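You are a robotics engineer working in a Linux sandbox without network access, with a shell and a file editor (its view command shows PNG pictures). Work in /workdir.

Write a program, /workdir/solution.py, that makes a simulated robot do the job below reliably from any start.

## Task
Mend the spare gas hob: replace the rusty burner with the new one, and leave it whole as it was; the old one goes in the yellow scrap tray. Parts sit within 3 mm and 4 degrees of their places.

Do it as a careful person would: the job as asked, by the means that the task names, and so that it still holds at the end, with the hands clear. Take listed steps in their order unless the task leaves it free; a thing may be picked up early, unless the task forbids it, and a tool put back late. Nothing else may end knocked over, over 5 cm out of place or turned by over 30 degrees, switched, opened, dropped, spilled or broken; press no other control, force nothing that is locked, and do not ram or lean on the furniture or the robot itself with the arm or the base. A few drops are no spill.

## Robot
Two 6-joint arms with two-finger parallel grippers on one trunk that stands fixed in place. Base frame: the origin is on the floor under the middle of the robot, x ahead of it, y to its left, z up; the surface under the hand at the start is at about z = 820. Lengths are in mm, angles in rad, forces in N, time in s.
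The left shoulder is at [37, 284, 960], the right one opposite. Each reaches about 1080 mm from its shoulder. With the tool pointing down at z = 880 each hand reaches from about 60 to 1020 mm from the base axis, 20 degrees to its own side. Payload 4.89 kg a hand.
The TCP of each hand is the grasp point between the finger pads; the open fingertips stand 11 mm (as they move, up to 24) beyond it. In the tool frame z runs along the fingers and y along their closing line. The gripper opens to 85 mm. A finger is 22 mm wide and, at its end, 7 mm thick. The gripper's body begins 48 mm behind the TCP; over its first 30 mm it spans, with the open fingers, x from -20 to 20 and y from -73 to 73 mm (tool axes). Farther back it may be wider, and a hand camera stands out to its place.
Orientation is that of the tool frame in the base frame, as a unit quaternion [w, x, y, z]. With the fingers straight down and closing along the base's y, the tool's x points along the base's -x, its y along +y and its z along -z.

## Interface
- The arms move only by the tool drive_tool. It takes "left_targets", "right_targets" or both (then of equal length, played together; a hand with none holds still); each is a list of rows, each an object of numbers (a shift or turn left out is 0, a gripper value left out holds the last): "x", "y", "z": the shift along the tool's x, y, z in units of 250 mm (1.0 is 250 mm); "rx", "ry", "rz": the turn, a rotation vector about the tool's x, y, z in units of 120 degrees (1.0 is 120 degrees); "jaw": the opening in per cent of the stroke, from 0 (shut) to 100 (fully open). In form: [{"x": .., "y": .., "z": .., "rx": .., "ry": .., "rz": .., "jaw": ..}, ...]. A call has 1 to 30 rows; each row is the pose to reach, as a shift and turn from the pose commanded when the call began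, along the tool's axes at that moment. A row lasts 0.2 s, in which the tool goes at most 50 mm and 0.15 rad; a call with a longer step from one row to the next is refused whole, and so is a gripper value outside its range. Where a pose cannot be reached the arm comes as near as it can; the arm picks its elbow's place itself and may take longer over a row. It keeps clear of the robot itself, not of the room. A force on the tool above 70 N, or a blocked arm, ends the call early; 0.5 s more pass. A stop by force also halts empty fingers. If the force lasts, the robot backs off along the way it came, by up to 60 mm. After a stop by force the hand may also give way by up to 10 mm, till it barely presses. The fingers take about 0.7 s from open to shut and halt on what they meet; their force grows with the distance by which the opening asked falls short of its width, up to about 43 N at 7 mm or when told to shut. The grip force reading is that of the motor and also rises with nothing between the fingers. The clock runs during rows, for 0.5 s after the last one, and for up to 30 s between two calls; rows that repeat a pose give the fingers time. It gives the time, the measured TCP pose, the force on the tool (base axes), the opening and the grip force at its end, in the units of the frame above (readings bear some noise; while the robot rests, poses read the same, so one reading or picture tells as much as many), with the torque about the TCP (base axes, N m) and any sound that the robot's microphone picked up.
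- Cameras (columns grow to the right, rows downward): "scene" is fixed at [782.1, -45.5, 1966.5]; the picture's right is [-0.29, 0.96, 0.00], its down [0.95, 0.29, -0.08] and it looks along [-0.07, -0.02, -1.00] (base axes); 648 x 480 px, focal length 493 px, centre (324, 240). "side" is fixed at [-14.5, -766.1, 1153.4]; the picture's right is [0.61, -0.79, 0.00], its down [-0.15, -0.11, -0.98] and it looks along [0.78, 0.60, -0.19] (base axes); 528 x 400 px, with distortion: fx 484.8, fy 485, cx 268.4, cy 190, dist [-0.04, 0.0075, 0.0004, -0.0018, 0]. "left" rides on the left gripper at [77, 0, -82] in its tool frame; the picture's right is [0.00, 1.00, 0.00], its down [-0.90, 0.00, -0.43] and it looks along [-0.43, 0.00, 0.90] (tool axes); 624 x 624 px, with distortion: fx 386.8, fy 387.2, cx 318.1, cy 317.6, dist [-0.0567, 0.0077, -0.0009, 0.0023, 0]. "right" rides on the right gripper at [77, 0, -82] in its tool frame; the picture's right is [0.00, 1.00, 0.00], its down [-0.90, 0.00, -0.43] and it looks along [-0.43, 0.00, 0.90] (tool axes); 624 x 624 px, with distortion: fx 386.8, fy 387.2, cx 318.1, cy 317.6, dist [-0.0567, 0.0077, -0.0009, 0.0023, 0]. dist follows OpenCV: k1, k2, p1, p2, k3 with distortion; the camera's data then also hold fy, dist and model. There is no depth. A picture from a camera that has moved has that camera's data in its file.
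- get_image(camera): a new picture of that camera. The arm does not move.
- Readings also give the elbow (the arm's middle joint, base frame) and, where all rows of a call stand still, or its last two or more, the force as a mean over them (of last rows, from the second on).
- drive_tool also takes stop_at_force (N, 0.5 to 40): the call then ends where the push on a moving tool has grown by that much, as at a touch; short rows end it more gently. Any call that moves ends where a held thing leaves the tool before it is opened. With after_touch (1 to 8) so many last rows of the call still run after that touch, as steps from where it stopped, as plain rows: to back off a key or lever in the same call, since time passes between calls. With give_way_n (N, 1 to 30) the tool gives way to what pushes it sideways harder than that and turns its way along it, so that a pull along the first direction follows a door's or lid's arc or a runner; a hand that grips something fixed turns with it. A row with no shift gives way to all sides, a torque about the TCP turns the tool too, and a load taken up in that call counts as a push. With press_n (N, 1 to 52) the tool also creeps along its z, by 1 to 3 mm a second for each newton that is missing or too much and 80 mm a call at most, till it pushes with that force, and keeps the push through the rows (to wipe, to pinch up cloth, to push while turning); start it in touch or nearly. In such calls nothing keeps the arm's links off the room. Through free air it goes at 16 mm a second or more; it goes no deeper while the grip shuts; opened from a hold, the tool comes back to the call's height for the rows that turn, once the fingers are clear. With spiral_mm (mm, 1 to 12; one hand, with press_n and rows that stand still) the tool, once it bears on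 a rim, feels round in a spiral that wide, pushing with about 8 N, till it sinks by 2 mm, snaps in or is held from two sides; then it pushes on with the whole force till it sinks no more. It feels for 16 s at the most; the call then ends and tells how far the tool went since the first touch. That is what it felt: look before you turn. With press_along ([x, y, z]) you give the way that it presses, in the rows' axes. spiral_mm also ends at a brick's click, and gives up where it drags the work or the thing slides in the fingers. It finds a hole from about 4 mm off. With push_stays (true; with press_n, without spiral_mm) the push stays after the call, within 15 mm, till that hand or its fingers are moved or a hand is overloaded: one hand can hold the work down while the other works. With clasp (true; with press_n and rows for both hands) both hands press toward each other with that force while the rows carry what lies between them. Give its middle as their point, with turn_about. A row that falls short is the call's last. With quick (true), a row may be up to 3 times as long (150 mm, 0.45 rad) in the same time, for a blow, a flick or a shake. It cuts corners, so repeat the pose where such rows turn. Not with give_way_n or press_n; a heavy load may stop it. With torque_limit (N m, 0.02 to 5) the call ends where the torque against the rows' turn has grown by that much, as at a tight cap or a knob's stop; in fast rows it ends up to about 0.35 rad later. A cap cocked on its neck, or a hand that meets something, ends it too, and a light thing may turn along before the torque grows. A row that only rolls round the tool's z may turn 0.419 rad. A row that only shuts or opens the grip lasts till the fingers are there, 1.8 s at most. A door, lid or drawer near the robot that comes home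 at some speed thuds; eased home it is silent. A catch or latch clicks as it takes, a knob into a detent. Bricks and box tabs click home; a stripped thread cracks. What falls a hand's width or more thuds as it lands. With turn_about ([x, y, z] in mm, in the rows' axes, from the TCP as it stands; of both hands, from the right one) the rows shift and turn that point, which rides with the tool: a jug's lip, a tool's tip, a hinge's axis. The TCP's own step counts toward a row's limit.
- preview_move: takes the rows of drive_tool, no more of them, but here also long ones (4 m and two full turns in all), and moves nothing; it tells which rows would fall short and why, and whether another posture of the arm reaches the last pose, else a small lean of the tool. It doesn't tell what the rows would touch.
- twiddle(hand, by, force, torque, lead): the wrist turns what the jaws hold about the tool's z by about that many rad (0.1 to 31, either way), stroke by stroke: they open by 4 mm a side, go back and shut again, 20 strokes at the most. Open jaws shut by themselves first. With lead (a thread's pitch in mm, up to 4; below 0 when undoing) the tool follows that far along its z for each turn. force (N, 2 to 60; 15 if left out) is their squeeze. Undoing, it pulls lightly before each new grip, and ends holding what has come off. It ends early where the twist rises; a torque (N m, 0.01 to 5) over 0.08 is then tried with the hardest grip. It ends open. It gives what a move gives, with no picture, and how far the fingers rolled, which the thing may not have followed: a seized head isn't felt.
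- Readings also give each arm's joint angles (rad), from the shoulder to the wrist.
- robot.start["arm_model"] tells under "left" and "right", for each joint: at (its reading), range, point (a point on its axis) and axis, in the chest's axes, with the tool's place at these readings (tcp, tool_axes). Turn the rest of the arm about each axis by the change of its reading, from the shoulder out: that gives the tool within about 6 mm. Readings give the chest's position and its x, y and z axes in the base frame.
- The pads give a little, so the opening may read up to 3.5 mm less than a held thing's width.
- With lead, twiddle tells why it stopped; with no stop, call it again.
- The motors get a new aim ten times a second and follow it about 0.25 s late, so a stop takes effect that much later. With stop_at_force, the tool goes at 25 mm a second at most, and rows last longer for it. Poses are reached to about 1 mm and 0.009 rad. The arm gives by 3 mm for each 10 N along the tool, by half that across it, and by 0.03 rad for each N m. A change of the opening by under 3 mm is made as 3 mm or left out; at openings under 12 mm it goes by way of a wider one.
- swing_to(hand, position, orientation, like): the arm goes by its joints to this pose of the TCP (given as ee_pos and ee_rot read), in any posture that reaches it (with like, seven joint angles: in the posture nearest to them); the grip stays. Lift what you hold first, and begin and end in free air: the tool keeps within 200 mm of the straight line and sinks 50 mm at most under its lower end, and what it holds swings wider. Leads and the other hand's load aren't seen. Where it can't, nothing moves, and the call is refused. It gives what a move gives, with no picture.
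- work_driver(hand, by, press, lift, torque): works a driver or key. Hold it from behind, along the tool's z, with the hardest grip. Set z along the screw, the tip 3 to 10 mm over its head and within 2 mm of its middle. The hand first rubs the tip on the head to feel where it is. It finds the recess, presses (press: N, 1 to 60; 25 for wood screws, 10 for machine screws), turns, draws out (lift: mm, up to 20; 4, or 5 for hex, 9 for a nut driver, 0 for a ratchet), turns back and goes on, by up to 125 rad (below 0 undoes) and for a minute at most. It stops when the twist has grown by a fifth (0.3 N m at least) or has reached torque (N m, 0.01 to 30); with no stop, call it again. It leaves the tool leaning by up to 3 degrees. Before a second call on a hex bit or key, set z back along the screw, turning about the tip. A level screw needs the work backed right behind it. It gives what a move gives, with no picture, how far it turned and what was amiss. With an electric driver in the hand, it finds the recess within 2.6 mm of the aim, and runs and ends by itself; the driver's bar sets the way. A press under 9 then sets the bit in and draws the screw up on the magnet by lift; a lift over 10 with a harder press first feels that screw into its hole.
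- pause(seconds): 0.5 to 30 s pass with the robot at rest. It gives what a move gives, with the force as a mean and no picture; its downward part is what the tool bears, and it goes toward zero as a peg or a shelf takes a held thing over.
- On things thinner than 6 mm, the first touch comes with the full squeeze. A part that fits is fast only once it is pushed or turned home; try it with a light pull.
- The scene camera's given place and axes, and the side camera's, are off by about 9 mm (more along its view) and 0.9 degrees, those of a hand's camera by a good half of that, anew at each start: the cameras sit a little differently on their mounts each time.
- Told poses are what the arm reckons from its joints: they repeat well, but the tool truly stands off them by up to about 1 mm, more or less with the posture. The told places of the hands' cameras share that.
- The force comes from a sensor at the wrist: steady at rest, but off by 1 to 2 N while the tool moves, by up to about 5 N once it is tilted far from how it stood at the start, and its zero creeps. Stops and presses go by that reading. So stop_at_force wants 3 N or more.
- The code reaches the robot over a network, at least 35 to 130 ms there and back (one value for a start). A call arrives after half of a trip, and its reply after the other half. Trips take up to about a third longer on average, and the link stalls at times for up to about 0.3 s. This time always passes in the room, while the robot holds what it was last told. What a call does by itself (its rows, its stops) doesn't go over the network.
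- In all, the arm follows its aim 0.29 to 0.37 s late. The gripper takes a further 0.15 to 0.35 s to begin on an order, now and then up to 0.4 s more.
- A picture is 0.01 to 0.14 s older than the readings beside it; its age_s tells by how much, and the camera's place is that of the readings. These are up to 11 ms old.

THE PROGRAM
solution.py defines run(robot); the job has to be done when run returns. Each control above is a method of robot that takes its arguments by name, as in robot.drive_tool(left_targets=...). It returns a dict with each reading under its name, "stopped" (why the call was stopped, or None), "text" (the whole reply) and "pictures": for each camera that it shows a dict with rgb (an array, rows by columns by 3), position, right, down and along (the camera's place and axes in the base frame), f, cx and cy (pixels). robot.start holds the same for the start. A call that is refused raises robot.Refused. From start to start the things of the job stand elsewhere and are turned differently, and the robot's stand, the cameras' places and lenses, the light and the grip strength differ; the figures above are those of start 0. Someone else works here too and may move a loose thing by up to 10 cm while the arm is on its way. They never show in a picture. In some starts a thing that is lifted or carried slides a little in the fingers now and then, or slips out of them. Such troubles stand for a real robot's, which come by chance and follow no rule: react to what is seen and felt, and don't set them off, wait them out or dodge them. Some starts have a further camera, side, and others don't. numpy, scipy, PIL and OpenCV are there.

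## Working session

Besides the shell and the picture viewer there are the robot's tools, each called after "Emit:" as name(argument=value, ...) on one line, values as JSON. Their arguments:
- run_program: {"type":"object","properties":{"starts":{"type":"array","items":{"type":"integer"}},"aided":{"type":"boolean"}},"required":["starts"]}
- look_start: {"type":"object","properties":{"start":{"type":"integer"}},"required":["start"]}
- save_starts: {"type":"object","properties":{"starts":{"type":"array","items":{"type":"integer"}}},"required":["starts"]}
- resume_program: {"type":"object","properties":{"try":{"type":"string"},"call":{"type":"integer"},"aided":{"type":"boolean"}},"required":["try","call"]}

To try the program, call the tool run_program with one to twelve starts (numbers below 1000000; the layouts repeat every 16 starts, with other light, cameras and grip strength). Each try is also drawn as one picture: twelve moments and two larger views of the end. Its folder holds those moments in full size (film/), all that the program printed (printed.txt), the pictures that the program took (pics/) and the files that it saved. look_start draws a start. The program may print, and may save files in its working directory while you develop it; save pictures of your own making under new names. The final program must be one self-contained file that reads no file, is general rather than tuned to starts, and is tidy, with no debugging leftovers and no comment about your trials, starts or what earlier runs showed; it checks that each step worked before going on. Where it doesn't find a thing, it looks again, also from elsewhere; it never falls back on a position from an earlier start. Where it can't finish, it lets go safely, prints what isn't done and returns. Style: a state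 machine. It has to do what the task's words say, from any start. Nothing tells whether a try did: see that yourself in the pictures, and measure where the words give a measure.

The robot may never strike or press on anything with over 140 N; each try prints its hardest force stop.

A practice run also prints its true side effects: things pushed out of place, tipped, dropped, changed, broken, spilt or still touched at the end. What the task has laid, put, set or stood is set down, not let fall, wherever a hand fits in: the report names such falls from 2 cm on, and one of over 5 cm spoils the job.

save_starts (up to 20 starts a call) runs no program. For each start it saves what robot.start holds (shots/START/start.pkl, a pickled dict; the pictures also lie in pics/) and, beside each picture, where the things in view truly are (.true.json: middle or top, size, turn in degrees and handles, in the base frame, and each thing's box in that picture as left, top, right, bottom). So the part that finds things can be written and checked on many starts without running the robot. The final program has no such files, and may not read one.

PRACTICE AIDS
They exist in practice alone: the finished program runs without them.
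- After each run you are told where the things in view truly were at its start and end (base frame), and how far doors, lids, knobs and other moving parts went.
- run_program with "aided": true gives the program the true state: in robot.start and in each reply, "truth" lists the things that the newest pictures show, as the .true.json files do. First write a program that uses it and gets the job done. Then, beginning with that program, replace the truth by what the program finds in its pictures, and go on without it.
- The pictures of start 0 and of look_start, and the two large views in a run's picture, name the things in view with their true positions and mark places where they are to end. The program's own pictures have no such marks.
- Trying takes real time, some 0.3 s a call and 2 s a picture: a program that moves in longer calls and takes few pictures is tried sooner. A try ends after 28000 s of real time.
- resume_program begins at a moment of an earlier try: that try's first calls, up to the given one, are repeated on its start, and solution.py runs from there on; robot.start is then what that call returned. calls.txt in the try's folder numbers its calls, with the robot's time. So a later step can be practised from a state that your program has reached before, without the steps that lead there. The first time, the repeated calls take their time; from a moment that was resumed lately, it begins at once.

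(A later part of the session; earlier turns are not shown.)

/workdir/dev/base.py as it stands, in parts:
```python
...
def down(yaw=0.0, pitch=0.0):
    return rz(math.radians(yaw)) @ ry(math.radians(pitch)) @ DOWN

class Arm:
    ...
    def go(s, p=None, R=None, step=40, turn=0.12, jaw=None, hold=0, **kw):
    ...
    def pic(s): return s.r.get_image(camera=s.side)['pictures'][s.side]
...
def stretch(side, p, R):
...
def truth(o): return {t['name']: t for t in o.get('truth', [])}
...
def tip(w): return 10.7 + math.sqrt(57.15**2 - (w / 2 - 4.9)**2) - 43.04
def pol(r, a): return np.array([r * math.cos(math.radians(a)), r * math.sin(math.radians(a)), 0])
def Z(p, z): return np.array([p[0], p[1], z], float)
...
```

View /tmp/p.png

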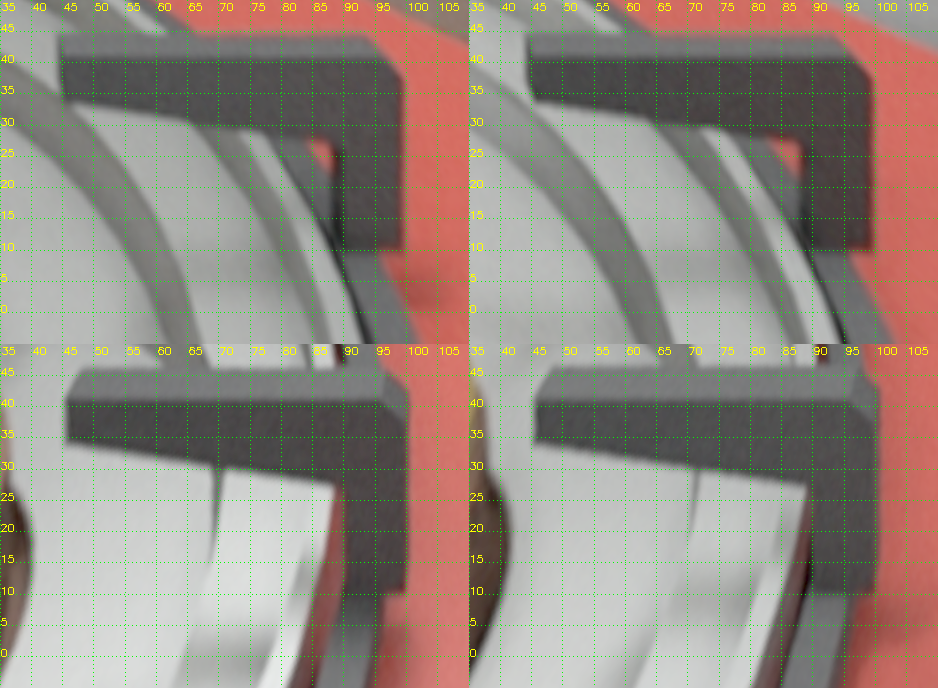

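View /tmp/q.png

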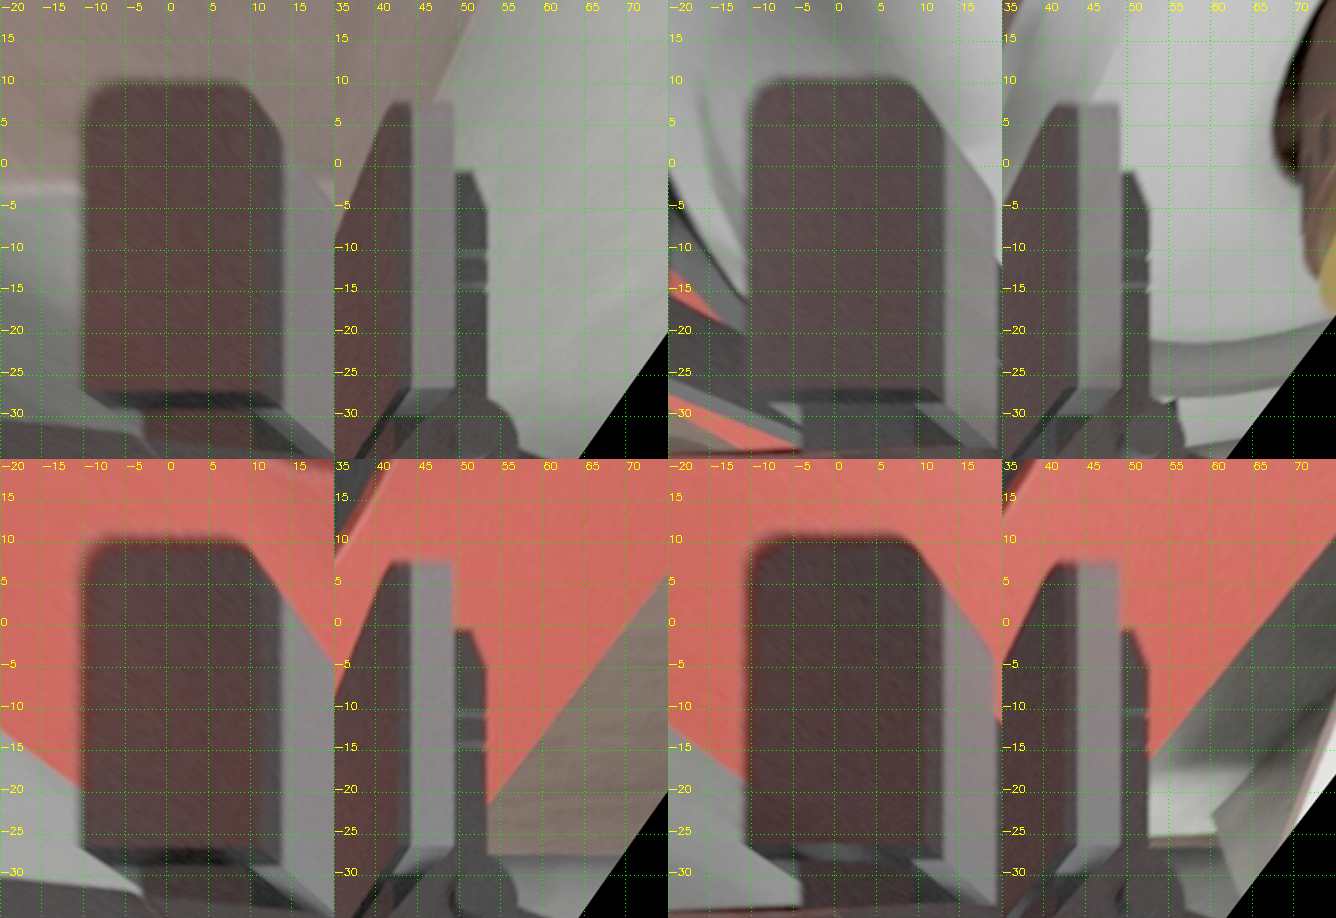

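```bash
cd /workdir; cat dev/base.py > solution.py; cat >> solution.py <<'EOF'
class Lost(Exception): pass
def run(robot):
    try: job(robot)
    except Lost as e: print('LOST', e)
def job(robot):
    L, R = Arm(robot, 'left'), Arm(robot, 'right')
    T0 = truth(robot.start)
    H = Z(T0['drip bowl']['centre'], 894.6)
    def tr(name): return truth(robot.get_image(camera='scene')).get(name)
    last = {n: t.get('centre') for n, t in T0.items()}
    def where(A, name):
        t = truth(robot.get_image(camera=A.side)).get(name) or tr(name)
        if np.linalg.norm(np.array(t['centre']) - last[name]) > 8: print('MOVED', name, last[name], t['centre'])
        return np.array(t['centre'])
    def rel(A, name):
        t = truth(robot.get_image(camera=A.side)).get(name) or tr(name)
        return np.array(t['centre']) - A.pos, t['tilt'], t['yaw']
    def carry(A, name, Rm, gp, w, path, zdown):
        A.go(gp + [0, 0, 40], Rm, jaw=w); where(A, name); A.go(gp, step=12); A.go(jaw=0, hold=2); d0, t0, y0 = rel(A, name); log = ''
        for i, (p, st) in enumerate(path):
            o = A.go(p, step=st)
            if o['stopped']:
                robot.pause(seconds=1); A.pic(); t = tr(name); raise Lost(f"{name} leg {i} t{o['clock']} {o['stopped'][8:60]} at {A.pos.round()} -> {t and t['centre']} tilt {t and t['tilt']}")
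            d, t, y = rel(A, name)
            if np.abs(d - d0).max() > 1.8 or t > t0 + 1: log += f' leg{i} {(d - d0).round()} tilt {t} yaw {y - y0} t{A.o["clock"]};'; d0, t0 = d, t
        A.go(Z(A.cp, zdown), step=2, stop_at_force=7); A.go(jaw=w, hold=2); A.rel([0, 0, 45])
        t = tr(name) or truth(robot.get_image(camera=A.side)).get(name); last[name] = t['centre']
        print(name[:6], t['centre'], t['tilt'], t['yaw'], log)
    def tiltfor(A, ps, yaw):
        for t in range(0, 40, 5):
            if all(stretch(A.side, p, down(yaw, -t)) < 808 for p in ps): return t
        return 99
    R.go([600, -200, 1050], down(20, 0))
    g = H + pol(62, -135); P = H + [-115, -720, 0] + pol(62, -135)
    carry(R, 'pan support', down(45), Z(g, 943), 30, [(Z(g, 985), 8), ([P[0] - 10, g[1], 985], 20), ([P[0] - 10, P[1], 985], 25), (Z(P, 890), 15)], 860)
    print('grip', R.o['right_gripper_force'])
    R.go(Z(R.cp, 990)); C = H + [-105, 105, 0]; zc = 910.3 + tip(54)
    R.go(Z(H + [-60, -30, 0], 990), down(25))
    R.go(Z(H, 958), jaw=68); R.go(Z(H, zc), step=10); R.go(jaw=0, hold=2); R.go(jaw=68, hold=2)
    R.rel([0, 0, 1e-3])
    def capcarry(a, b, za, zb):
        R.go(Z(a, 958), down(25), jaw=68); where(R, 'flame cap'); R.go(Z(a, za), step=10); R.go(jaw=0, hold=2)
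        for i, (p, st) in enumerate([(Z(a, zc + 12), 6), (Z(b, zc + 12), 15)]):
            o = R.go(p, step=st)
            if o['stopped']:
                robot.pause(seconds=1); R.pic(); t = tr('flame cap'); raise Lost(f"cap leg {i} t{o['clock']} at {R.pos.round()} -> {t}")
        d, t, y = rel(R, 'flame cap')
        R.go(Z(b, zb - 6), step=2, stop_at_force=4); R.go(jaw=68, hold=2); R.go(Z(b, 958))
        t2 = truth(robot.get_image(camera='right'))['flame cap']; last['flame cap'] = t2['centre']; print('cap', t2['centre'], t2['tilt'], d.round(), t)
    capcarry(H, C, zc, zc - 8.5)
    g = H + pol(84, -135); B = H + [-125, -500, 0] + pol(84, -135)
    carry(R, 'drip bowl', down(-45), Z(g, 923), 24, [(Z(g, 972), 6), ([B[0], g[1] - 60, 972], 20), (Z(B, 972), 25), (Z(B, 880), 15)], 850)
    R.go(Z(R.cp, 990)); R.go(Z(H + [-60, -30, 0], 990), down(25), jaw=76)
    T = H + [-110, -310, 0]; zb = 882 + tip(58)
    carry(R, 'rusty burner', down(25), Z(H, zb), 76, [(Z(H, zb + 56), 6), (Z(H + [-90, -110, 0], zb + 56), 25), (Z(T, zb + 56), 25), (Z(T, zb - 15), 15)], zb - 40)
    R.go(Z(R.cp, 1000)); R.go([560, -400, 1050])
    A = L
    N = np.array(tr('new burner')['centre']); yaw = math.degrees(math.atan2(H[1] - 420, H[0] - 60)) + 8
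    t = tiltfor(L, [Z(N, 970), Z(H, 965)], yaw)
    if t > 25: A = R; yaw = 25; t = tiltfor(R, [Z(N, 970), Z(H, 965)], yaw)
    Rm = down(yaw, -t); A.go(Z(N, 970), Rm, jaw=76); N = where(A, 'new burner')
    off = -Rm[:, 2] * (tip(58) - 14); zg = 28.5 - 13
    gp = N + [0, 0, zg] + off; hp = Z(H, 880.3 + zg) + off
    carry(A, 'new burner', Rm, gp, 76, [(Z(gp, hp[2] + 56), 8), (hp + [0, 0, 56], 22), (hp + [0, 0, 24], 8)], hp[2] - 5)
    if A is L: L.go(Z(L.cp, 965)); L.go([550, 250, 1100], down(0))
    R.go([600, -400, 1000], down(-45))
    Bc = where(R, 'drip bowl'); B = Bc + pol(84, -135); R.go(Z(B, 950))
    carry(R, 'drip bowl', down(-45), Z(B, 860.5), 24, [(Z(B, 972), 10), ([B[0], g[1] - 60, 972], 25), (Z(g, 972), 20), (Z(g, 950), 8)], 915)
    capcarry(where(R, 'flame cap'), H, zc - 8.5, zc)
    R.go(Z(H + [-60, -30, 0], 990)); R.go(Z(P, 990), down(45)); P = where(R, 'pan support') + pol(62, -135); g = H + pol(62, -135)
    carry(R, 'pan support', down(45), Z(P, 868.5), 30, [(Z(P + [-10, 0, 0], 985), 10), ([P[0] - 10, g[1], 985], 25), (Z(g, 985), 20), (Z(g, 965), 8)], 935)
EOF
```

```text
(no output)
```

Emit:
run_program(starts=[16,17,18,19,20,21,22,23,24,25], aided=true)

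```text
start 16: the program ran to its end; ended at 218 s after 146 calls; force stops 0; side effects: none; picture: runs/007_start16/film.png
truly, at the start (base frame, mm): new burner middle [885.0, 248.0, 848.0], turned 116.0 degrees; drip bowl middle [801.0, -50.0, 895.0], turned -90.0 degrees; flame cap middle [801.0, -50.0, 911.0], turned -90.0 degrees; pan support middle [801.0, -50.0, 915.0], turned -90.0 degrees; rusty burner middle [801.0, -50.0, 880.0], turned -90.0 degrees; yellow scrap tray top [691.0, -360.0, 824.0], turned -90.0 degrees; wooden block middle [676.0, 260.0, 832.0], turned -90.0 degrees; spare hob knob middle [652.0, -120.0, 860.0], turned to 0.0 degrees (shut 0.0, open 90.0); scrap tray middle [691.0, -360.0, 835.0], turned -90.0 degrees; spare gas hob middle [801.0, -50.0, 857.0], turned -90.0 degrees
truly, at the end (base frame, mm): new burner middle [801.0, -50.0, 880.0], turned 116.0 degrees; drip bowl middle [802.0, -50.0, 895.0], turned -92.0 degrees; flame cap middle [801.0, -50.0, 911.0], turned -90.0 degrees; pan support middle [801.0, -49.0, 915.0], turned -90.0 degrees; rusty burner middle [692.0, -360.0, 852.0], turned -90.0 degrees; yellow scrap tray top [691.0, -360.0, 824.0], turned -90.0 degrees; spare gas hob middle [801.0, -50.0, 857.0], turned -90.0 degrees; spare hob knob middle [652.0, -120.0, 860.0], turned to -0.0 degrees (shut 0.0, open 90.0); wooden block middle [676.0, 260.0, 832.0], turned -90.0 degrees; scrap tray middle [691.0, -360.0, 835.0], turned -90.0 degrees; gas hob leaflet middle [882.0, -424.0, 953.0], turned -92.0 degrees; top left dish cupboard drawer middle [721.0, 35.0, 647.0], slid to 0.0 (shut 0.0, open 308.0); top right dish cupboard drawer middle [721.0, -335.0, 647.0], slid to 0.0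 (shut 0.0, open 308.0)
truly, parts that move: spare hob knob turns from 0 (shut) to 90 (open) degrees: 0 at the start, 0 to 0 on the way, -0 at the end; top right dish cupboard drawer slides from 0 (shut) to 308 (open) mm: 0 at the start, 0 to 0 on the way, 0 at the end; top left dish cupboard drawer slides from 0 (shut) to 308 (open) mm: 0 at the start, 0 to 0 on the way, 0 at the end; right dish cupboard door turns from 0 (shut) to 108 (open) degrees: 0 at the start, 0 to 0 on the way, 0 at the end
pan su [686.0, -770.0, 840.0] 0 -90.0 
grip 0.0
cap [696.0, 55.0, 903.0] 0 [ -1.  -0. -19.] 0
drip b [677.0, -551.0, 832.0] 0 -91.0  leg0 [-1. -1. -4.] tilt 3 yaw 0.0 t66.4;
rusty  [692.0, -360.0, 852.0] 0 -90.0 
new bu [801.0, -50.0, 880.0] 0 116.0 
drip b [802.0, -50.0, 895.0] 0 -92.0  leg0 [ 0. -0. -4.] tilt 3 yaw 0.0 t154.5;
cap [801.0, -50.0, 911.0] 0 [ -1.  -0. -19.] 0
pan su [801.0, -49.0, 915.0] 0 -90.0  leg0 [ 0. -1. -2.] tilt 3 yaw 0.0 t200.8; leg2 [ 1.  0. -2.] tilt 4 yaw 0.0 t209.8;

start 17: the program ran to its end; ended at 69 s after 47 calls; force stops 0; side effects: none; picture: runs/007_start17/film.png
truly, at the start (base frame, mm): new burner middle [640.0, 56.0, 848.0], turned 2.0 degrees; drip bowl middle [801.0, -150.0, 895.0], turned -90.0 degrees; flame cap middle [801.0, -150.0, 911.0], turned -90.0 degrees; pan support middle [801.0, -150.0, 915.0], turned -90.0 degrees; rusty burner middle [801.0, -150.0, 880.0], turned -90.0 degrees; yellow scrap tray top [691.0, -460.0, 824.0], turned -90.0 degrees; scrap tray middle [691.0, -460.0, 835.0], turned -90.0 degrees; gas hob leaflet middle [888.0, -562.0, 953.0], turned -87.0 degrees; wooden block middle [676.0, 160.0, 832.0], turned -90.0 degrees; spare hob knob middle [652.0, -220.0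, 860.0], turned to 0.0 degrees (shut 0.0, open 90.0)
truly, at the end (base frame, mm): new burner middle [640.0, 56.0, 848.0], turned 2.0 degrees; drip bowl middle [675.0, -212.0, 907.0], turned -90.0 degrees; flame cap middle [696.0, -44.0, 903.0], turned -90.0 degrees; pan support middle [686.0, -870.0, 840.0], turned -90.0 degrees; rusty burner middle [801.0, -150.0, 880.0], turned -90.0 degrees; spare hob knob middle [652.0, -220.0, 860.0], turned to 0.0 degrees (shut 0.0, open 90.0); spare gas hob middle [801.0, -150.0, 857.0], turned -90.0 degrees; scrap tray middle [691.0, -460.0, 835.0], turned -90.0 degrees; top right dish cupboard drawer middle [721.0, -435.0, 647.0], slid to 0.0 (shut 0.0, open 308.0); wooden block middle [676.0, 160.0, 832.0], turned -90.0 degrees; top left dish cupboard drawer middle [721.0, -65.0, 647.0], slid to 0.0 (shut 0.0, open 308.0); gas hob leaflet middle [888.0, -562.0, 953.0], turned -87.0 degrees
truly, parts that move: spare hob knob turns from 0 (shut) to 90 (open) degrees: 0 at the start, 0 to 0 on the way, 0 at the end; top left dish cupboard drawer slides from 0 (shut) to 308 (open) mm: 0 at the start, 0 to 0 on the way, 0 at the end; top right dish cupboard drawer slides from 0 (shut) to 308 (open) mm: 0 at the start, 0 to 0 on the way, 0 at the end; right dish cupboard door turns from 0 (shut) to 108 (open) degrees: 0 at the start, 0 to 0 on the way, 0 at the end
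pan su [686.0, -870.0, 840.0] 0 -90.0  leg3 [-1. -1. -7.] tilt 9 yaw 0.0 t20.3;
grip 0.0
cap [696.0, -44.0, 903.0] 0 [  0.   1. -20.] 0
LOST drip bowl leg 1 t67.5 in row 7 (right hand): the held thing left the tool; at [ 616. -269.  972.] -> [675.0, -212.0, 907.0] tilt 0

start 18: the program ran to its end; ended at 177 s after 121 calls; force stops 0; side effects: none; picture: runs/007_start18/film.png
truly, at the start (base frame, mm): new burner middle [741.0, 52.0, 848.0], turned 89.0 degrees; drip bowl middle [901.0, -150.0, 895.0], turned -90.0 degrees; flame cap middle [901.0, -150.0, 911.0], turned -90.0 degrees; pan support middle [901.0, -150.0, 915.0], turned -90.0 degrees; rusty burner middle [901.0, -150.0, 880.0], turned -90.0 degrees; yellow scrap tray top [791.0, -460.0, 824.0], turned -90.0 degrees; spare hob knob middle [752.0, -220.0, 860.0], turned to 0.0 degrees (shut 0.0, open 90.0); scrap tray middle [791.0, -460.0, 835.0], turned -90.0 degrees; wooden block middle [776.0, 160.0, 832.0], turned -90.0 degrees
truly, at the end (base frame, mm): new burner middle [901.0, -150.0, 880.0], turned 89.0 degrees; drip bowl middle [902.0, -151.0, 895.0], turned -90.0 degrees; flame cap middle [805.0, -95.0, 903.0], turned -150.0 degrees; pan support middle [786.0, -870.0, 840.0], turned -90.0 degrees; rusty burner middle [791.0, -460.0, 852.0], turned -90.0 degrees; yellow scrap tray top [791.0, -460.0, 824.0], turned -90.0 degrees; spare gas hob middle [901.0, -150.0, 857.0], turned -90.0 degrees; spare hob knob middle [752.0, -220.0, 860.0], turned to -0.0 degrees (shut 0.0, open 90.0); wooden block middle [776.0, 160.0, 832.0], turned -90.0 degrees; top left dish cupboard drawer middle [821.0, -65.0, 647.0], slid to 0.0 (shut 0.0, open 308.0); scrap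 tray middle [791.0, -460.0, 835.0], turned -90.0 degrees
truly, parts that move: spare hob knob turns from 0 (shut) to 90 (open) degrees: 0 at the start, 0 to 0 on the way, -0 at the end; top left dish cupboard drawer slides from 0 (shut) to 308 (open) mm: 0 at the start, 0 to 0 on the way, 0 at the end; top right dish cupboard drawer slides from 0 (shut) to 308 (open) mm: 0 at the start, 0 to 0 on the way, 0 at the end; right dish cupboard door turns from 0 (shut) to 108 (open) degrees: 0 at the start, 0 to 0 on the way, 0 at the end
pan su [786.0, -870.0, 840.0] 0 -90.0 
grip 0.1
cap [796.0, -45.0, 903.0] 0 [ -1.  -1. -20.] 0
drip b [776.0, -650.0, 832.0] 0 -90.0  leg0 [-1. -0. -3.] tilt 2 yaw 0.0 t65.8;
rusty  [791.0, -460.0, 852.0] 0 -90.0 
new bu [901.0, -150.0, 880.0] 0 89.0 
drip b [901.0, -150.0, 895.0] 0 -90.0  leg0 [-1. -0. -3.] tilt 2 yaw 0.0 t150.9;
MOVED flame cap [796.0, -45.0, 903.0] [802.0, -86.0, 903.0]
MOVED flame cap [796.0, -45.0, 903.0] [802.0, -86.0, 903.0]
LOST cap leg 0 t175.3 at [802. -86. 942.] -> {'name': 'flame cap', 'centre': [805.0, -95.0, 903.0], 'size': [54.0, 54.0, 16.0], 'yaw': -150.0, 'tilt': 0, 'foot_top_z': [895.0, 911.0]}

start 19: the program ran to its end; ended at 142 s after 106 calls; force stops 0; side effects: scrap tin was pushed out of place; picture: runs/007_start19/film.png
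truly, at the start (base frame, mm): new burner middle [773.0, 183.0, 854.0], turned -58.0 degrees; drip bowl middle [801.0, -50.0, 895.0], turned -90.0 degrees; flame cap middle [801.0, -50.0, 911.0], turned -90.0 degrees; pan support middle [801.0, -50.0, 915.0], turned -90.0 degrees; rusty burner middle [801.0, -50.0, 880.0], turned -90.0 degrees; yellow scrap tray top [691.0, -360.0, 824.0], turned -90.0 degrees; scrap tray middle [691.0, -360.0, 835.0], turned -90.0 degrees; spare hob knob middle [652.0, -120.0, 860.0], turned to 0.0 degrees (shut 0.0, open 90.0); wooden block middle [773.0, 183.0, 832.0], turned -58.0 degrees; gas hob leaflet middle [893.0, -444.0, 953.0], turned -89.0 degrees; spare gas hob middle [801.0, -50.0, 857.0], turned -90.0 degrees
truly, at the end (base frame, mm): new burner middle [801.0, -50.0, 880.0], turned -58.0 degrees; drip bowl middle [673.0, -550.0, 832.0], turned -89.0 degrees; flame cap middle [696.0, 55.0, 903.0], turned -90.0 degrees; pan support middle [686.0, -770.0, 860.0], turned -89.0 degrees; rusty burner middle [691.0, -360.0, 848.0], turned -90.0 degrees; yellow scrap tray top [724.0, -715.0, 824.0], turned -93.0 degrees; scrap tray middle [724.0, -715.0, 835.0], turned -93.0 degrees; gas hob leaflet middle [893.0, -444.0, 953.0], turned -89.0 degrees; wooden block middle [773.0, 183.0, 832.0], turned -58.0 degrees; top right dish cupboard drawer middle [721.0, -335.0, 647.0], slid to 0.0 (shut 0.0, open 308.0)
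truly, parts that move: spare hob knob turns from 0 (shut) to 90 (open) degrees: 0 at the start, 0 to 0 on the way, 0 at the end; top right dish cupboard drawer slides from 0 (shut) to 308 (open) mm: 0 at the start, 0 to 0 on the way, 0 at the end; top left dish cupboard drawer slides from 0 (shut) to 308 (open) mm: 0 at the start, 0 to 0 on the way, 0 at the end; right dish cupboard door turns from 0 (shut) to 108 (open) degrees: 0 at the start, 0 to 0 on the way, 0 at the end
pan su [686.0, -770.0, 860.0] 12 -89.0  leg0 [-1. -0. -3.] tilt 3 yaw 0.0 t8.9; leg1 [-1. -1. -2.] tilt 6 yaw 0.0 t11.0; leg2 [-16. -16. -32.] tilt 45 yaw 10.0 t17.5; leg3 [16. 17. 42.] tilt 5 yaw 0.0 t19.6;
grip 0.1
cap [696.0, 55.0, 903.0] 0 [ -0.   0. -20.] 0
drip b [676.0, -550.0, 832.0] 0 -90.0  leg0 [-1. -1. -4.] tilt 3 yaw 0.0 t62.1; leg2 [-10. -10. -38.] tilt 29 yaw 4.0 t68.5; leg3 [10. 10. 30.] tilt 7 yaw 0.0 t70.7;
rusty  [691.0, -360.0, 848.0] 0 -90.0 
new bu [801.0, -50.0, 880.0] 0 -58.0 
LOST drip bowl leg 0 t140.5 in row 7 (right hand): the held thing left the tool; at [ 616. -609.  917.] -> [673.0, -550.0, 832.0] tilt 0

start 20: the program ran to its end; ended at 181 s after 124 calls; force stops 0; side effects: none; picture: runs/007_start20/film.png
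truly, at the start (base frame, mm): new burner middle [790.0, 173.0, 848.0], turned 107.0 degrees; drip bowl middle [801.0, -50.0, 895.0], turned -90.0 degrees; flame cap middle [801.0, -50.0, 911.0], turned -90.0 degrees; pan support middle [801.0, -50.0, 915.0], turned -90.0 degrees; rusty burner middle [801.0, -50.0, 880.0], turned -90.0 degrees; yellow scrap tray top [691.0, -360.0, 824.0], turned -90.0 degrees; scrap tray middle [691.0, -360.0, 835.0], turned -90.0 degrees; gas hob leaflet middle [882.0, -484.0, 953.0], turned -87.0 degrees; wooden block middle [676.0, 260.0, 832.0], turned -90.0 degrees; spare hob knob middle [652.0, -120.0, 860.0], turned to 0.0 degrees (shut 0.0, open 90.0)
truly, at the end (base frame, mm): new burner middle [801.0, -50.0, 880.0], turned 109.0 degrees; drip bowl middle [799.0, -50.0, 895.0], turned -92.0 degrees; flame cap middle [758.0, -16.0, 902.0], turned -90.0 degrees; pan support middle [687.0, -770.0, 840.0], turned -90.0 degrees; rusty burner middle [691.0, -360.0, 852.0], turned -90.0 degrees; yellow scrap tray top [691.0, -360.0, 824.0], turned -90.0 degrees; spare gas hob middle [801.0, -50.0, 857.0], turned -90.0 degrees; spare hob knob middle [652.0, -120.0, 860.0], turned to 0.0 degrees (shut 0.0, open 90.0); wooden block middle [676.0, 260.0, 832.0], turned -90.0 degrees; top left dish cupboard drawer middle [721.0, 35.0, 647.0], slid to 0.0 (shut 0.0, open 308.0); scrap tray middle [691.0, -360.0, 835.0], turned -90.0 degrees; top right dish cupboard drawer middle [721.0, -335.0, 647.0], slid to 0.0 (shut 0.0, open 308.0)
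truly, parts that move: spare hob knob turns from 0 (shut) to 90 (open) degrees: 0 at the start, 0 to 0 on the way, 0 at the end; top right dish cupboard drawer slides from 0 (shut) to 308 (open) mm: 0 at the start, 0 to 0 on the way, 0 at the end; top left dish cupboard drawer slides from 0 (shut) to 308 (open) mm: 0 at the start, 0 to 0 on the way, 0 at the end; right dish cupboard door turns from 0 (shut) to 108 (open) degrees: 0 at the start, 0 to 0 on the way, 0 at the end
pan su [687.0, -770.0, 840.0] 0 -90.0  leg2 [ -3.  -3. -14.] tilt 13 yaw 0.0 t18.6; leg3 [2. 1. 4.] tilt 8 yaw 0.0 t21.0;
grip 0.2
cap [697.0, 55.0, 903.0] 0 [  0.  -0. -19.] 0
drip b [676.0, -551.0, 832.0] 0 -90.0  leg0 [-0. -1. -3.] tilt 2 yaw 0.0 t66.5;
rusty  [691.0, -360.0, 852.0] 0 -90.0 
new bu [801.0, -50.0, 880.0] 0 107.0 
drip b [802.0, -51.0, 895.0] 0 -93.0  leg0 [-1. -1. -4.] tilt 2 yaw 0.0 t152.6; leg1 [  0.  -2. -10.] tilt 7 yaw -1.0 t157.2;
LOST cap leg 1 t179.0 at [766. -11. 954.] -> {'name': 'flame cap', 'centre': [758.0, -16.0, 902.0], 'size': [54.0, 54.0, 16.0], 'yaw': -90.0, 'tilt': 28, 'foot_top_z': [876.0, 927.0]}

start 21: the program ran to its end; ended at 206 s after 146 calls; force stops 0; side effects: none; picture: runs/007_start21/film.png
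truly, at the start (base frame, mm): new burner middle [779.0, 195.0, 854.0], turned -117.0 degrees; drip bowl middle [851.0, -150.0, 895.0], turned -90.0 degrees; flame cap middle [851.0, -150.0, 911.0], turned -90.0 degrees; pan support middle [851.0, -150.0, 915.0], turned -90.0 degrees; rusty burner middle [851.0, -150.0, 880.0], turned -90.0 degrees; yellow scrap tray top [741.0, -460.0, 824.0], turned -90.0 degrees; wooden block middle [779.0, 195.0, 832.0], turned -117.0 degrees; spare hob knob middle [702.0, -220.0, 860.0], turned to 0.0 degrees (shut 0.0, open 90.0); scrap tray middle [741.0, -460.0, 835.0], turned -90.0 degrees
truly, at the end (base frame, mm): new burner middle [851.0, -149.0, 880.0], turned -118.0 degrees; drip bowl middle [850.0, -149.0, 895.0], turned -89.0 degrees; flame cap middle [851.0, -149.0, 911.0], turned -90.0 degrees; pan support middle [849.0, -150.0, 915.0], turned -90.0 degrees; rusty burner middle [742.0, -459.0, 852.0], turned -90.0 degrees; yellow scrap tray top [741.0, -460.0, 824.0], turned -90.0 degrees; spare gas hob middle [851.0, -150.0, 857.0], turned -90.0 degrees; spare hob knob middle [702.0, -220.0, 860.0], turned to 0.0 degrees (shut 0.0, open 90.0); scrap tray middle [741.0, -460.0, 835.0], turned -90.0 degrees; wooden block middle [779.0, 195.0, 832.0], turned -117.0 degrees; top left dish cupboard drawer middle [771.0, -65.0, 647.0], slid to 0.0 (shut 0.0, open 308.0); gas hob leaflet middle [948.0, -553.0, 953.0], turned -90.0 degrees; top right dish cupboard drawer middle [771.0, -435.0, 647.0], slid to 0.0 (shut 0.0, open 308.0)
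truly, parts that move: spare hob knob turns from 0 (shut) to 90 (open) degrees: 0 at the start, 0 to 0 on the way, 0 at the end; top left dish cupboard drawer slides from 0 (shut) to 308 (open) mm: 0 at the start, 0 to 0 on the way, 0 at the end; top right dish cupboard drawer slides from 0 (shut) to 308 (open) mm: 0 at the start, 0 to 0 on the way, 0 at the end; right dish cupboard door turns from 0 (shut) to 108 (open) degrees: 0 at the start, 0 to 0 on the way, 0 at the end
pan su [736.0, -870.0, 840.0] 0 -90.0 
grip 0.2
cap [746.0, -45.0, 903.0] 0 [ -0.   1. -20.] 0
drip b [726.0, -649.0, 832.0] 0 -90.0  leg0 [-0.  1. -2.] tilt 2 yaw 0.0 t62.3;
rusty  [742.0, -459.0, 852.0] 0 -90.0 
new bu [852.0, -150.0, 880.0] 0 -118.0 
drip b [850.0, -149.0, 895.0] 0 -89.0  leg0 [-1.  0. -3.] tilt 2 yaw 0.0 t145.3;
cap [851.0, -149.0, 911.0] 0 [  1.   0. -19.] 0
pan su [849.0, -150.0, 915.0] 0 -90.0

start 22: the program ran to its end; ended at 207 s after 146 calls; force stops 0; side effects: none; picture: runs/007_start22/film.png
truly, at the start (base frame, mm): new burner middle [868.0, 185.0, 848.0], turned -127.0 degrees; drip bowl middle [801.0, -50.0, 895.0], turned -90.0 degrees; flame cap middle [801.0, -50.0, 911.0], turned -90.0 degrees; pan support middle [801.0, -50.0, 915.0], turned -90.0 degrees; rusty burner middle [801.0, -50.0, 880.0], turned -90.0 degrees; yellow scrap tray top [691.0, -360.0, 824.0], turned -90.0 degrees; spare hob knob middle [652.0, -120.0, 860.0], turned to 0.0 degrees (shut 0.0, open 90.0); wooden block middle [676.0, 260.0, 832.0], turned -90.0 degrees; scrap tray middle [691.0, -360.0, 835.0], turned -90.0 degrees; spare gas hob middle [801.0, -50.0, 857.0], turned -90.0 degrees; gas hob leaflet middle [887.0, -435.0, 953.0],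 turned -92.0 degrees
truly, at the end (base frame, mm): new burner middle [801.0, -50.0, 880.0], turned -124.0 degrees; drip bowl middle [800.0, -51.0, 895.0], turned -90.0 degrees; flame cap middle [802.0, -49.0, 911.0], turned -90.0 degrees; pan support middle [800.0, -50.0, 915.0], turned -90.0 degrees; rusty burner middle [691.0, -360.0, 852.0], turned -90.0 degrees; yellow scrap tray top [691.0, -360.0, 824.0], turned -90.0 degrees; spare gas hob middle [801.0, -50.0, 857.0], turned -90.0 degrees; spare hob knob middle [652.0, -120.0, 860.0], turned to 0.0 degrees (shut 0.0, open 90.0); wooden block middle [676.0, 260.0, 832.0], turned -90.0 degrees; scrap tray middle [691.0, -360.0, 835.0], turned -90.0 degrees; top left dish cupboard drawer middle [721.0, 35.0, 647.0], slid to 0.0 (shut 0.0, open 308.0); gas hob leaflet middle [887.0, -435.0, 953.0], turned -92.0 degrees; top right dish cupboard drawer middle [721.0, -335.0, 647.0], slid to 0.0 (shut 0.0, open 308.0)
truly, parts that move: spare hob knob turns from 0 (shut) to 90 (open) degrees: 0 at the start, 0 to 0 on the way, 0 at the end; top right dish cupboard drawer slides from 0 (shut) to 308 (open) mm: 0 at the start, 0 to 0 on the way, 0 at the end; top left dish cupboard drawer slides from 0 (shut) to 308 (open) mm: 0 at the start, 0 to 0 on the way, 0 at the end; right dish cupboard door turns from 0 (shut) to 108 (open) degrees: 0 at the start, 0 to 0 on the way, 0 at the end
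pan su [686.0, -770.0, 840.0] 0 -90.0 
grip 0.1
cap [696.0, 55.0, 903.0] 0 [ -0.   0. -20.] 0
drip b [676.0, -550.0, 832.0] 0 -90.0  leg2 [ 0. -0. -2.] tilt 2 yaw 0.0 t71.2;
rusty  [691.0, -360.0, 852.0] 0 -90.0 
new bu [801.0, -50.0, 880.0] 0 -124.0 
drip b [801.0, -49.0, 895.0] 0 -90.0  leg0 [-0. -0. -2.] tilt 1 yaw 0.0 t145.6;
cap [802.0, -49.0, 911.0] 0 [  0.   0. -20.] 0
pan su [800.0, -50.0, 915.0] 0 -90.0  leg1 [-1. -2. -7.] tilt 6 yaw 0.0 t197.6;

start 23: the program ran to its end; ended at 213 s after 146 calls; force stops 0; side effects: none; picture: runs/007_start23/film.png
truly, at the start (base frame, mm): new burner middle [736.0, 168.0, 854.0], turned -94.0 degrees; drip bowl middle [801.0, -50.0, 895.0], turned -90.0 degrees; flame cap middle [801.0, -50.0, 911.0], turned -90.0 degrees; pan support middle [801.0, -50.0, 915.0], turned -90.0 degrees; rusty burner middle [801.0, -50.0, 880.0], turned -90.0 degrees; yellow scrap tray top [691.0, -360.0, 824.0], turned -90.0 degrees; scrap tray middle [691.0, -360.0, 835.0], turned -90.0 degrees; spare hob knob middle [652.0, -120.0, 860.0], turned to 0.0 degrees (shut 0.0, open 90.0); gas hob leaflet middle [883.0, -435.0, 953.0], turned -88.0 degrees
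truly, at the end (base frame, mm): new burner middle [801.0, -49.0, 880.0], turned -94.0 degrees; drip bowl middle [801.0, -49.0, 895.0], turned -88.0 degrees; flame cap middle [801.0, -49.0, 911.0], turned -91.0 degrees; pan support middle [799.0, -49.0, 915.0], turned -90.0 degrees; rusty burner middle [692.0, -359.0, 852.0], turned -90.0 degrees; yellow scrap tray top [691.0, -360.0, 824.0], turned -90.0 degrees; spare gas hob middle [801.0, -50.0, 857.0], turned -90.0 degrees; spare hob knob middle [652.0, -120.0, 860.0], turned to 0.0 degrees (shut 0.0, open 90.0); wooden block middle [736.0, 168.0, 832.0], turned -94.0 degrees; scrap tray middle [691.0, -360.0, 835.0], turned -90.0 degrees; top left dish cupboard drawer middle [721.0, 35.0, 647.0], slid to 0.0 (shut 0.0, open 308.0); gas hob leaflet middle [883.0, -435.0, 953.0], turned -88.0 degrees; top right dish cupboard drawer middle [721.0, -335.0, 647.0], slid to 0.0 (shut 0.0, open 308.0)
truly, parts that move: spare hob knob turns from 0 (shut) to 90 (open) degrees: 0 at the start, 0 to 0 on the way, 0 at the end; top right dish cupboard drawer slides from 0 (shut) to 308 (open) mm: 0 at the start, 0 to 0 on the way, 0 at the end; top left dish cupboard drawer slides from 0 (shut) to 308 (open) mm: 0 at the start, 0 to 0 on the way, 0 at the end; right dish cupboard door turns from 0 (shut) to 108 (open) degrees: 0 at the start, 0 to 0 on the way, 0 at the end
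pan su [687.0, -770.0, 840.0] 0 -90.0 
grip 0.1
cap [695.0, 56.0, 903.0] 0 [  0.   1. -20.] 0
drip b [676.0, -549.0, 832.0] 0 -89.0  leg0 [ 0.  1. -2.] tilt 1 yaw 0.0 t65.3;
rusty  [692.0, -359.0, 852.0] 0 -90.0 
new bu [802.0, -50.0, 880.0] 0 -94.0 
drip b [801.0, -49.0, 895.0] 0 -88.0  leg0 [-0.  0. -3.] tilt 1 yaw 0.0 t149.3;
cap [801.0, -49.0, 911.0] 0 [  0.   1. -20.] 0
pan su [799.0, -49.0, 915.0] 0 -90.0

start 24: the program ran to its end; ended at 126 s after 86 calls; force stops 0; side effects: none; picture: runs/007_start24/film.png
truly, at the start (base frame, mm): new burner middle [785.0, 175.0, 848.0], turned 12.0 degrees; drip bowl middle [801.0, -50.0, 895.0], turned -90.0 degrees; flame cap middle [801.0, -50.0, 911.0], turned -90.0 degrees; pan support middle [801.0, -50.0, 915.0], turned -90.0 degrees; rusty burner middle [801.0, -50.0, 880.0], turned -90.0 degrees; yellow scrap tray top [691.0, -360.0, 824.0], turned -90.0 degrees; wooden block middle [676.0, 260.0, 832.0], turned -90.0 degrees; spare hob knob middle [652.0, -120.0, 860.0], turned to 0.0 degrees (shut 0.0, open 90.0); scrap tray middle [691.0, -360.0, 835.0], turned -90.0 degrees; spare gas hob middle [801.0, -50.0, 857.0], turned -90.0 degrees
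truly, at the end (base frame, mm): new burner middle [785.0, 175.0, 848.0], turned 13.0 degrees; drip bowl middle [691.0, -358.0, 862.0], turned -89.0 degrees; flame cap middle [648.0, -392.0, 870.0], turned -30.0 degrees; pan support middle [687.0, -769.0, 840.0], turned -90.0 degrees; rusty burner middle [690.0, -359.0, 853.0], turned -91.0 degrees; yellow scrap tray top [691.0, -362.0, 824.0], turned -90.0 degrees; wooden block middle [676.0, 260.0, 832.0], turned -90.0 degrees; spare gas hob middle [801.0, -50.0, 857.0], turned -90.0 degrees; scrap tray middle [691.0, -362.0, 835.0], turned -90.0 degrees; spare hob knob middle [652.0, -120.0, 860.0], turned to 0.0 degrees (shut 0.0, open 90.0); gas hob leaflet middle [869.0, -438.0, 953.0], turned -91.0 degrees; top left dish cupboard drawer middle [721.0, 35.0, 647.0], slid to 0.0 (shut 0.0, open 308.0); top right dish cupboard drawer middle [721.0, -335.0, 647.0], slid to 0.0 (shut 0.0, open 308.0)
truly, parts that move: spare hob knob turns from 0 (shut) to 90 (open) degrees: 0 at the start, 0 to 0 on the way, 0 at the end; top right dish cupboard drawer slides from 0 (shut) to 308 (open) mm: 0 at the start, 0 to 0 on the way, 0 at the end; top left dish cupboard drawer slides from 0 (shut) to 308 (open) mm: 0 at the start, 0 to 0 on the way, 0 at the end; right dish cupboard door turns from 0 (shut) to 108 (open) degrees: 0 at the start, 0 to 0 on the way, 0 at the end
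pan su [687.0, -769.0, 840.0] 0 -90.0  leg0 [ -2.  -2. -12.] tilt 11 yaw 1.0 t9.4; leg1 [3. 2. 8.] tilt 4 yaw 0.0 t11.7; leg2 [-24. -22. -41.] tilt 58 yaw 17.0 t18.4; leg3 [23. 23. 35.] tilt 7 yaw 0.0 t20.7;
grip 0.1
MOVED flame cap [801.0, -50.0, 911.0] [757.0, -81.0, 903.0]
cap [757.0, -81.0, 903.0] 155 [  61. -135.  -40.] 155
drip b [801.0, -49.0, 895.0] 0 -89.0  leg0 [ -1.  -2. -41.] tilt 0 yaw 0.0 t66.9; leg1 [126.  60.   0.] tilt 0 yaw 0.0 t69.2; leg2 [ -0. 439.  -0.] tilt 0 yaw 0.0 t73.9; leg3 [-1.  1. 92.] tilt 0 yaw 0.0 t76.1;
   SHORT [801.         -50.         901.48000096] [801.6 -50.7 905.5]
   SHORT [801.         -50.         957.48000096] [801.6 -49.8 953.3]
rusty  [690.0, -359.0, 853.0] 0 -91.0 
LOST new burner leg 0 t123.6 in row 12 (left hand): the held thing left the tool; at [785. 175. 952.] -> [785.0, 175.0, 848.0] tilt 0

start 25: the program ran to its end; ended at 213 s after 146 calls; force stops 0; side effects: none; picture: runs/007_start25/film.png
truly, at the start (base frame, mm): new burner middle [794.0, 177.0, 854.0], turned -84.0 degrees; drip bowl middle [851.0, -100.0, 895.0], turned -90.0 degrees; flame cap middle [851.0, -100.0, 911.0], turned -90.0 degrees; pan support middle [851.0, -100.0, 915.0], turned -90.0 degrees; rusty burner middle [851.0, -100.0, 880.0], turned -90.0 degrees; yellow scrap tray top [741.0, -410.0, 824.0], turned -90.0 degrees; scrap tray middle [741.0, -410.0, 835.0], turned -90.0 degrees; spare hob knob middle [702.0, -170.0, 860.0], turned to 0.0 degrees (shut 0.0, open 90.0); gas hob leaflet middle [926.0, -518.0, 953.0], turned -87.0 degrees; wooden block middle [794.0, 177.0, 832.0], turned -84.0 degrees; spare gas hob middle [851.0, -100.0, 857.0], turned -90.0 degrees
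truly, at the end (base frame, mm): new burner middle [851.0, -100.0, 880.0], turned -84.0 degrees; drip bowl middle [851.0, -99.0, 895.0], turned -90.0 degrees; flame cap middle [851.0, -100.0, 911.0], turned -92.0 degrees; pan support middle [851.0, -100.0, 915.0], turned -90.0 degrees; rusty burner middle [741.0, -410.0, 852.0], turned -90.0 degrees; spare gas hob middle [851.0, -100.0, 857.0], turned -90.0 degrees; spare hob knob middle [702.0, -170.0, 860.0], turned to 0.0 degrees (shut 0.0, open 90.0); scrap tray middle [741.0, -410.0, 835.0], turned -90.0 degrees; wooden block middle [794.0, 177.0, 832.0], turned -84.0 degrees; top left dish cupboard drawer middle [771.0, -15.0, 647.0], slid to 0.0 (shut 0.0, open 308.0); gas hob leaflet middle [926.0, -518.0, 953.0], turned -87.0 degrees; top right dish cupboard drawer middle [771.0, -385.0, 647.0], slid to 0.0 (shut 0.0, open 308.0)
truly, parts that move: spare hob knob turns from 0 (shut) to 90 (open) degrees: 0 at the start, 0 to 0 on the way, 0 at the end; top left dish cupboard drawer slides from 0 (shut) to 308 (open) mm: 0 at the start, 0 to 0 on the way, 0 at the end; top right dish cupboard drawer slides from 0 (shut) to 308 (open) mm: 0 at the start, 0 to 0 on the way, 0 at the end; right dish cupboard door turns from 0 (shut) to 108 (open) degrees: 0 at the start, 0 to 0 on the way, 0 at the end
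pan su [737.0, -820.0, 840.0] 0 -90.0 
grip 0.0
cap [746.0, 6.0, 903.0] 0 [ -1.   1. -18.] 0
drip b [726.0, -600.0, 832.0] 0 -90.0  leg0 [-0. -0. -2.] tilt 2 yaw 0.0 t65.3;
rusty  [741.0, -410.0, 852.0] 0 -90.0 
new bu [851.0, -100.0, 880.0] 0 -84.0 
drip b [851.0, -99.0, 895.0] 0 -90.0  leg0 [-0. -1. -3.] tilt 2 yaw 0.0 t149.6;
cap [851.0, -100.0, 911.0] 0 [ -1.   0. -19.] 0
pan su [851.0, -100.0, 915.0] 0 -90.0  leg1 [-2. -0. -5.] tilt 4 yaw 0.0 t202.2;
```

```bash
cd /workdir; cp solution.py dev/aided_full.py; cat dev/base.py > solution.py; cat >> solution.py <<'EOF'
def run(robot):
    L, R = Arm(robot, 'left'), Arm(robot, 'right')
    H = Z(truth(robot.start)['drip bowl']['centre'], 894.6)
    def st(tag):
        t = truth(robot.get_image(camera='right')).get('pan support')
        print(tag, t and (np.array(t['centre']) - R.pos).round(), t and (t['tilt'], t['yaw']), R.width, R.o['right_gripper_force'], R.force, R.o['stopped'])
    R.go([600, -200, 1050], down(20, 0))
    R.go(Z(H, 990), down(45), jaw=58)
    R.go(Z(H, 935), step=12); st('pre')
    R.go(jaw=85, hold=3); st('grip')
    R.rel([0, 0, 35], step=8); st('lift')
    R.rel([-120, 0, 0], step=20); st('a')
    R.rel([0, -720, 0], step=25); st('b')
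    R.rel([0, 0, -90], step=15); st('c')
    R.rel([0, 0, -30], step=2, stop_at_force=6); st('down')
    R.go(jaw=58, hold=3); R.rel([0, 0, 60]); st('rel')
EOF
```

```text
(no output)
```

Emit:
run_program(starts=[19,24], aided=true)

```text
start 19: the program ran to its end; ended at 26 s after 19 calls; force stops 0; side effects: none; picture: runs/008_start19/film.png
truly, at the start (base frame, mm): new burner middle [773.0, 183.0, 854.0], turned -58.0 degrees; drip bowl middle [801.0, -50.0, 895.0], turned -90.0 degrees; flame cap middle [801.0, -50.0, 911.0], turned -90.0 degrees; pan support middle [801.0, -50.0, 915.0], turned -90.0 degrees; rusty burner middle [801.0, -50.0, 880.0], turned -90.0 degrees; yellow scrap tray top [691.0, -360.0, 824.0], turned -90.0 degrees; scrap tray middle [691.0, -360.0, 835.0], turned -90.0 degrees; spare hob knob middle [652.0, -120.0, 860.0], turned to 0.0 degrees (shut 0.0, open 90.0); wooden block middle [773.0, 183.0, 832.0], turned -58.0 degrees; gas hob leaflet middle [893.0, -444.0, 953.0], turned -89.0 degrees; spare gas hob middle [801.0, -50.0, 857.0], turned -90.0 degrees
truly, at the end (base frame, mm): new burner middle [773.0, 183.0, 854.0], turned -58.0 degrees; drip bowl middle [801.0, -50.0, 895.0], turned -90.0 degrees; flame cap middle [801.0, -50.0, 911.0], turned -90.0 degrees; pan support middle [801.0, -50.0, 915.0], turned -90.0 degrees; rusty burner middle [801.0, -50.0, 880.0], turned -90.0 degrees; yellow scrap tray top [691.0, -360.0, 824.0], turned -90.0 degrees; wooden block middle [773.0, 183.0, 832.0], turned -58.0 degrees; gas hob leaflet middle [893.0, -444.0, 953.0], turned -89.0 degrees; spare hob knob middle [652.0, -120.0, 860.0], turned to 0.0 degrees (shut 0.0, open 90.0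); scrap tray middle [691.0, -360.0, 835.0], turned -90.0 degrees; spare gas hob middle [801.0, -50.0, 857.0], turned -90.0 degrees
truly, parts that move: spare hob knob turns from 0 (shut) to 90 (open) degrees: 0 at the start, 0 to 0 on the way, 0 at the end; top right dish cupboard drawer slides from 0 (shut) to 308 (open) mm: 0 at the start, 0 to 0 on the way, 0 at the end; top left dish cupboard drawer slides from 0 (shut) to 308 (open) mm: 0 at the start, 0 to 0 on the way, 0 at the end; right dish cupboard door turns from 0 (shut) to 108 (open) degrees: 0 at the start, 0 to 0 on the way, 0 at the end
pre [ -0.   1. -20.] (0, -90.0) 57.9 0.0 [-0.2 -0.3  0.3] None
grip [ -0.   0. -21.] (0, -90.0) 88.0 0.0 [0.2 0.3 1.8] None
lift [ -0.   1. -55.] (0, -90.0) 85.1 0.0 [ 0.  -0.8 -0.8] None
a [120.   0. -55.] (0, -90.0) 85.1 0.1 [-0.3 -0.1  0. ] None
b [121. 721. -56.] (0, -90.0) 85.1 0.0 [ 0.  -0.3 -0.6] None
c [120. 720.  35.] (0, -90.0) 85.1 0.1 [-0.1 -0.6  0.5] None
down [121. 720.  65.] (0, -90.0) 85.1 0.1 [ 0.2 -0.9 -0.1] None
rel [120. 720.   5.] (0, -90.0) 57.9 0.1 [ 0.  -0.2 -0.8] None

start 24: the program ran to its end; ended at 33 s after 19 calls; force stops 0; side effects: none; picture: runs/008_start24/film.png
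truly, at the start (base frame, mm): new burner middle [785.0, 175.0, 848.0], turned 12.0 degrees; drip bowl middle [801.0, -50.0, 895.0], turned -90.0 degrees; flame cap middle [801.0, -50.0, 911.0], turned -90.0 degrees; pan support middle [801.0, -50.0, 915.0], turned -90.0 degrees; rusty burner middle [801.0, -50.0, 880.0], turned -90.0 degrees; yellow scrap tray top [691.0, -360.0, 824.0], turned -90.0 degrees; wooden block middle [676.0, 260.0, 832.0], turned -90.0 degrees; spare hob knob middle [652.0, -120.0, 860.0], turned to 0.0 degrees (shut 0.0, open 90.0); scrap tray middle [691.0, -360.0, 835.0], turned -90.0 degrees; spare gas hob middle [801.0, -50.0, 857.0], turned -90.0 degrees
truly, at the end (base frame, mm): new burner middle [785.0, 175.0, 848.0], turned 12.0 degrees; drip bowl middle [801.0, -50.0, 895.0], turned -90.0 degrees; flame cap middle [801.0, -50.0, 911.0], turned -90.0 degrees; pan support middle [801.0, -50.0, 915.0], turned -90.0 degrees; rusty burner middle [801.0, -50.0, 880.0], turned -90.0 degrees; yellow scrap tray top [691.0, -360.0, 824.0], turned -90.0 degrees; wooden block middle [676.0, 260.0, 832.0], turned -90.0 degrees; gas hob leaflet middle [869.0, -438.0, 953.0], turned -91.0 degrees; scrap tray middle [691.0, -360.0, 835.0], turned -90.0 degrees; spare hob knob middle [652.0, -120.0, 860.0], turned to 0.0 degrees (shut 0.0, open 90.0); spare gas hob middle [801.0, -50.0, 857.0], turned -90.0 degrees
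truly, parts that move: spare hob knob turns from 0 (shut) to 90 (open) degrees: 0 at the start, 0 to 0 on the way, 0 at the end; top right dish cupboard drawer slides from 0 (shut) to 308 (open) mm: 0 at the start, 0 to 0 on the way, 0 at the end; top left dish cupboard drawer slides from 0 (shut) to 308 (open) mm: 0 at the start, 0 to 0 on the way, 0 at the end; right dish cupboard door turns from 0 (shut) to 108 (open) degrees: 0 at the start, 0 to 0 on the way, 0 at the end
pre [ -0.   0. -21.] (0, -90.0) 58.0 0.2 [-0.5  0.2  0.7] None
grip [ -1.   0. -21.] (0, -90.0) 88.0 0.1 [0.3 0.8 2.1] None
lift [ -0.   0. -55.] (0, -90.0) 85.2 0.1 [-0.5  0.5 -0.5] None
a [120.   0. -55.] (0, -90.0) 85.2 0.0 [-0.6  0.8  0.1] None
b [121. 721. -55.] (0, -90.0) 85.2 0.1 [-0.1  0.4  0.1] None
c [120. 720.  35.] (0, -90.0) 85.2 0.0 [0.  0.3 0.1] None
down [120. 720.  65.] (0, -90.0) 85.2 0.1 [-0.6  0.8  0.5] None
rel [120. 720.   5.] (0, -90.0) 58.0 0.1 [-0.5  0.3 -0.9] None
```

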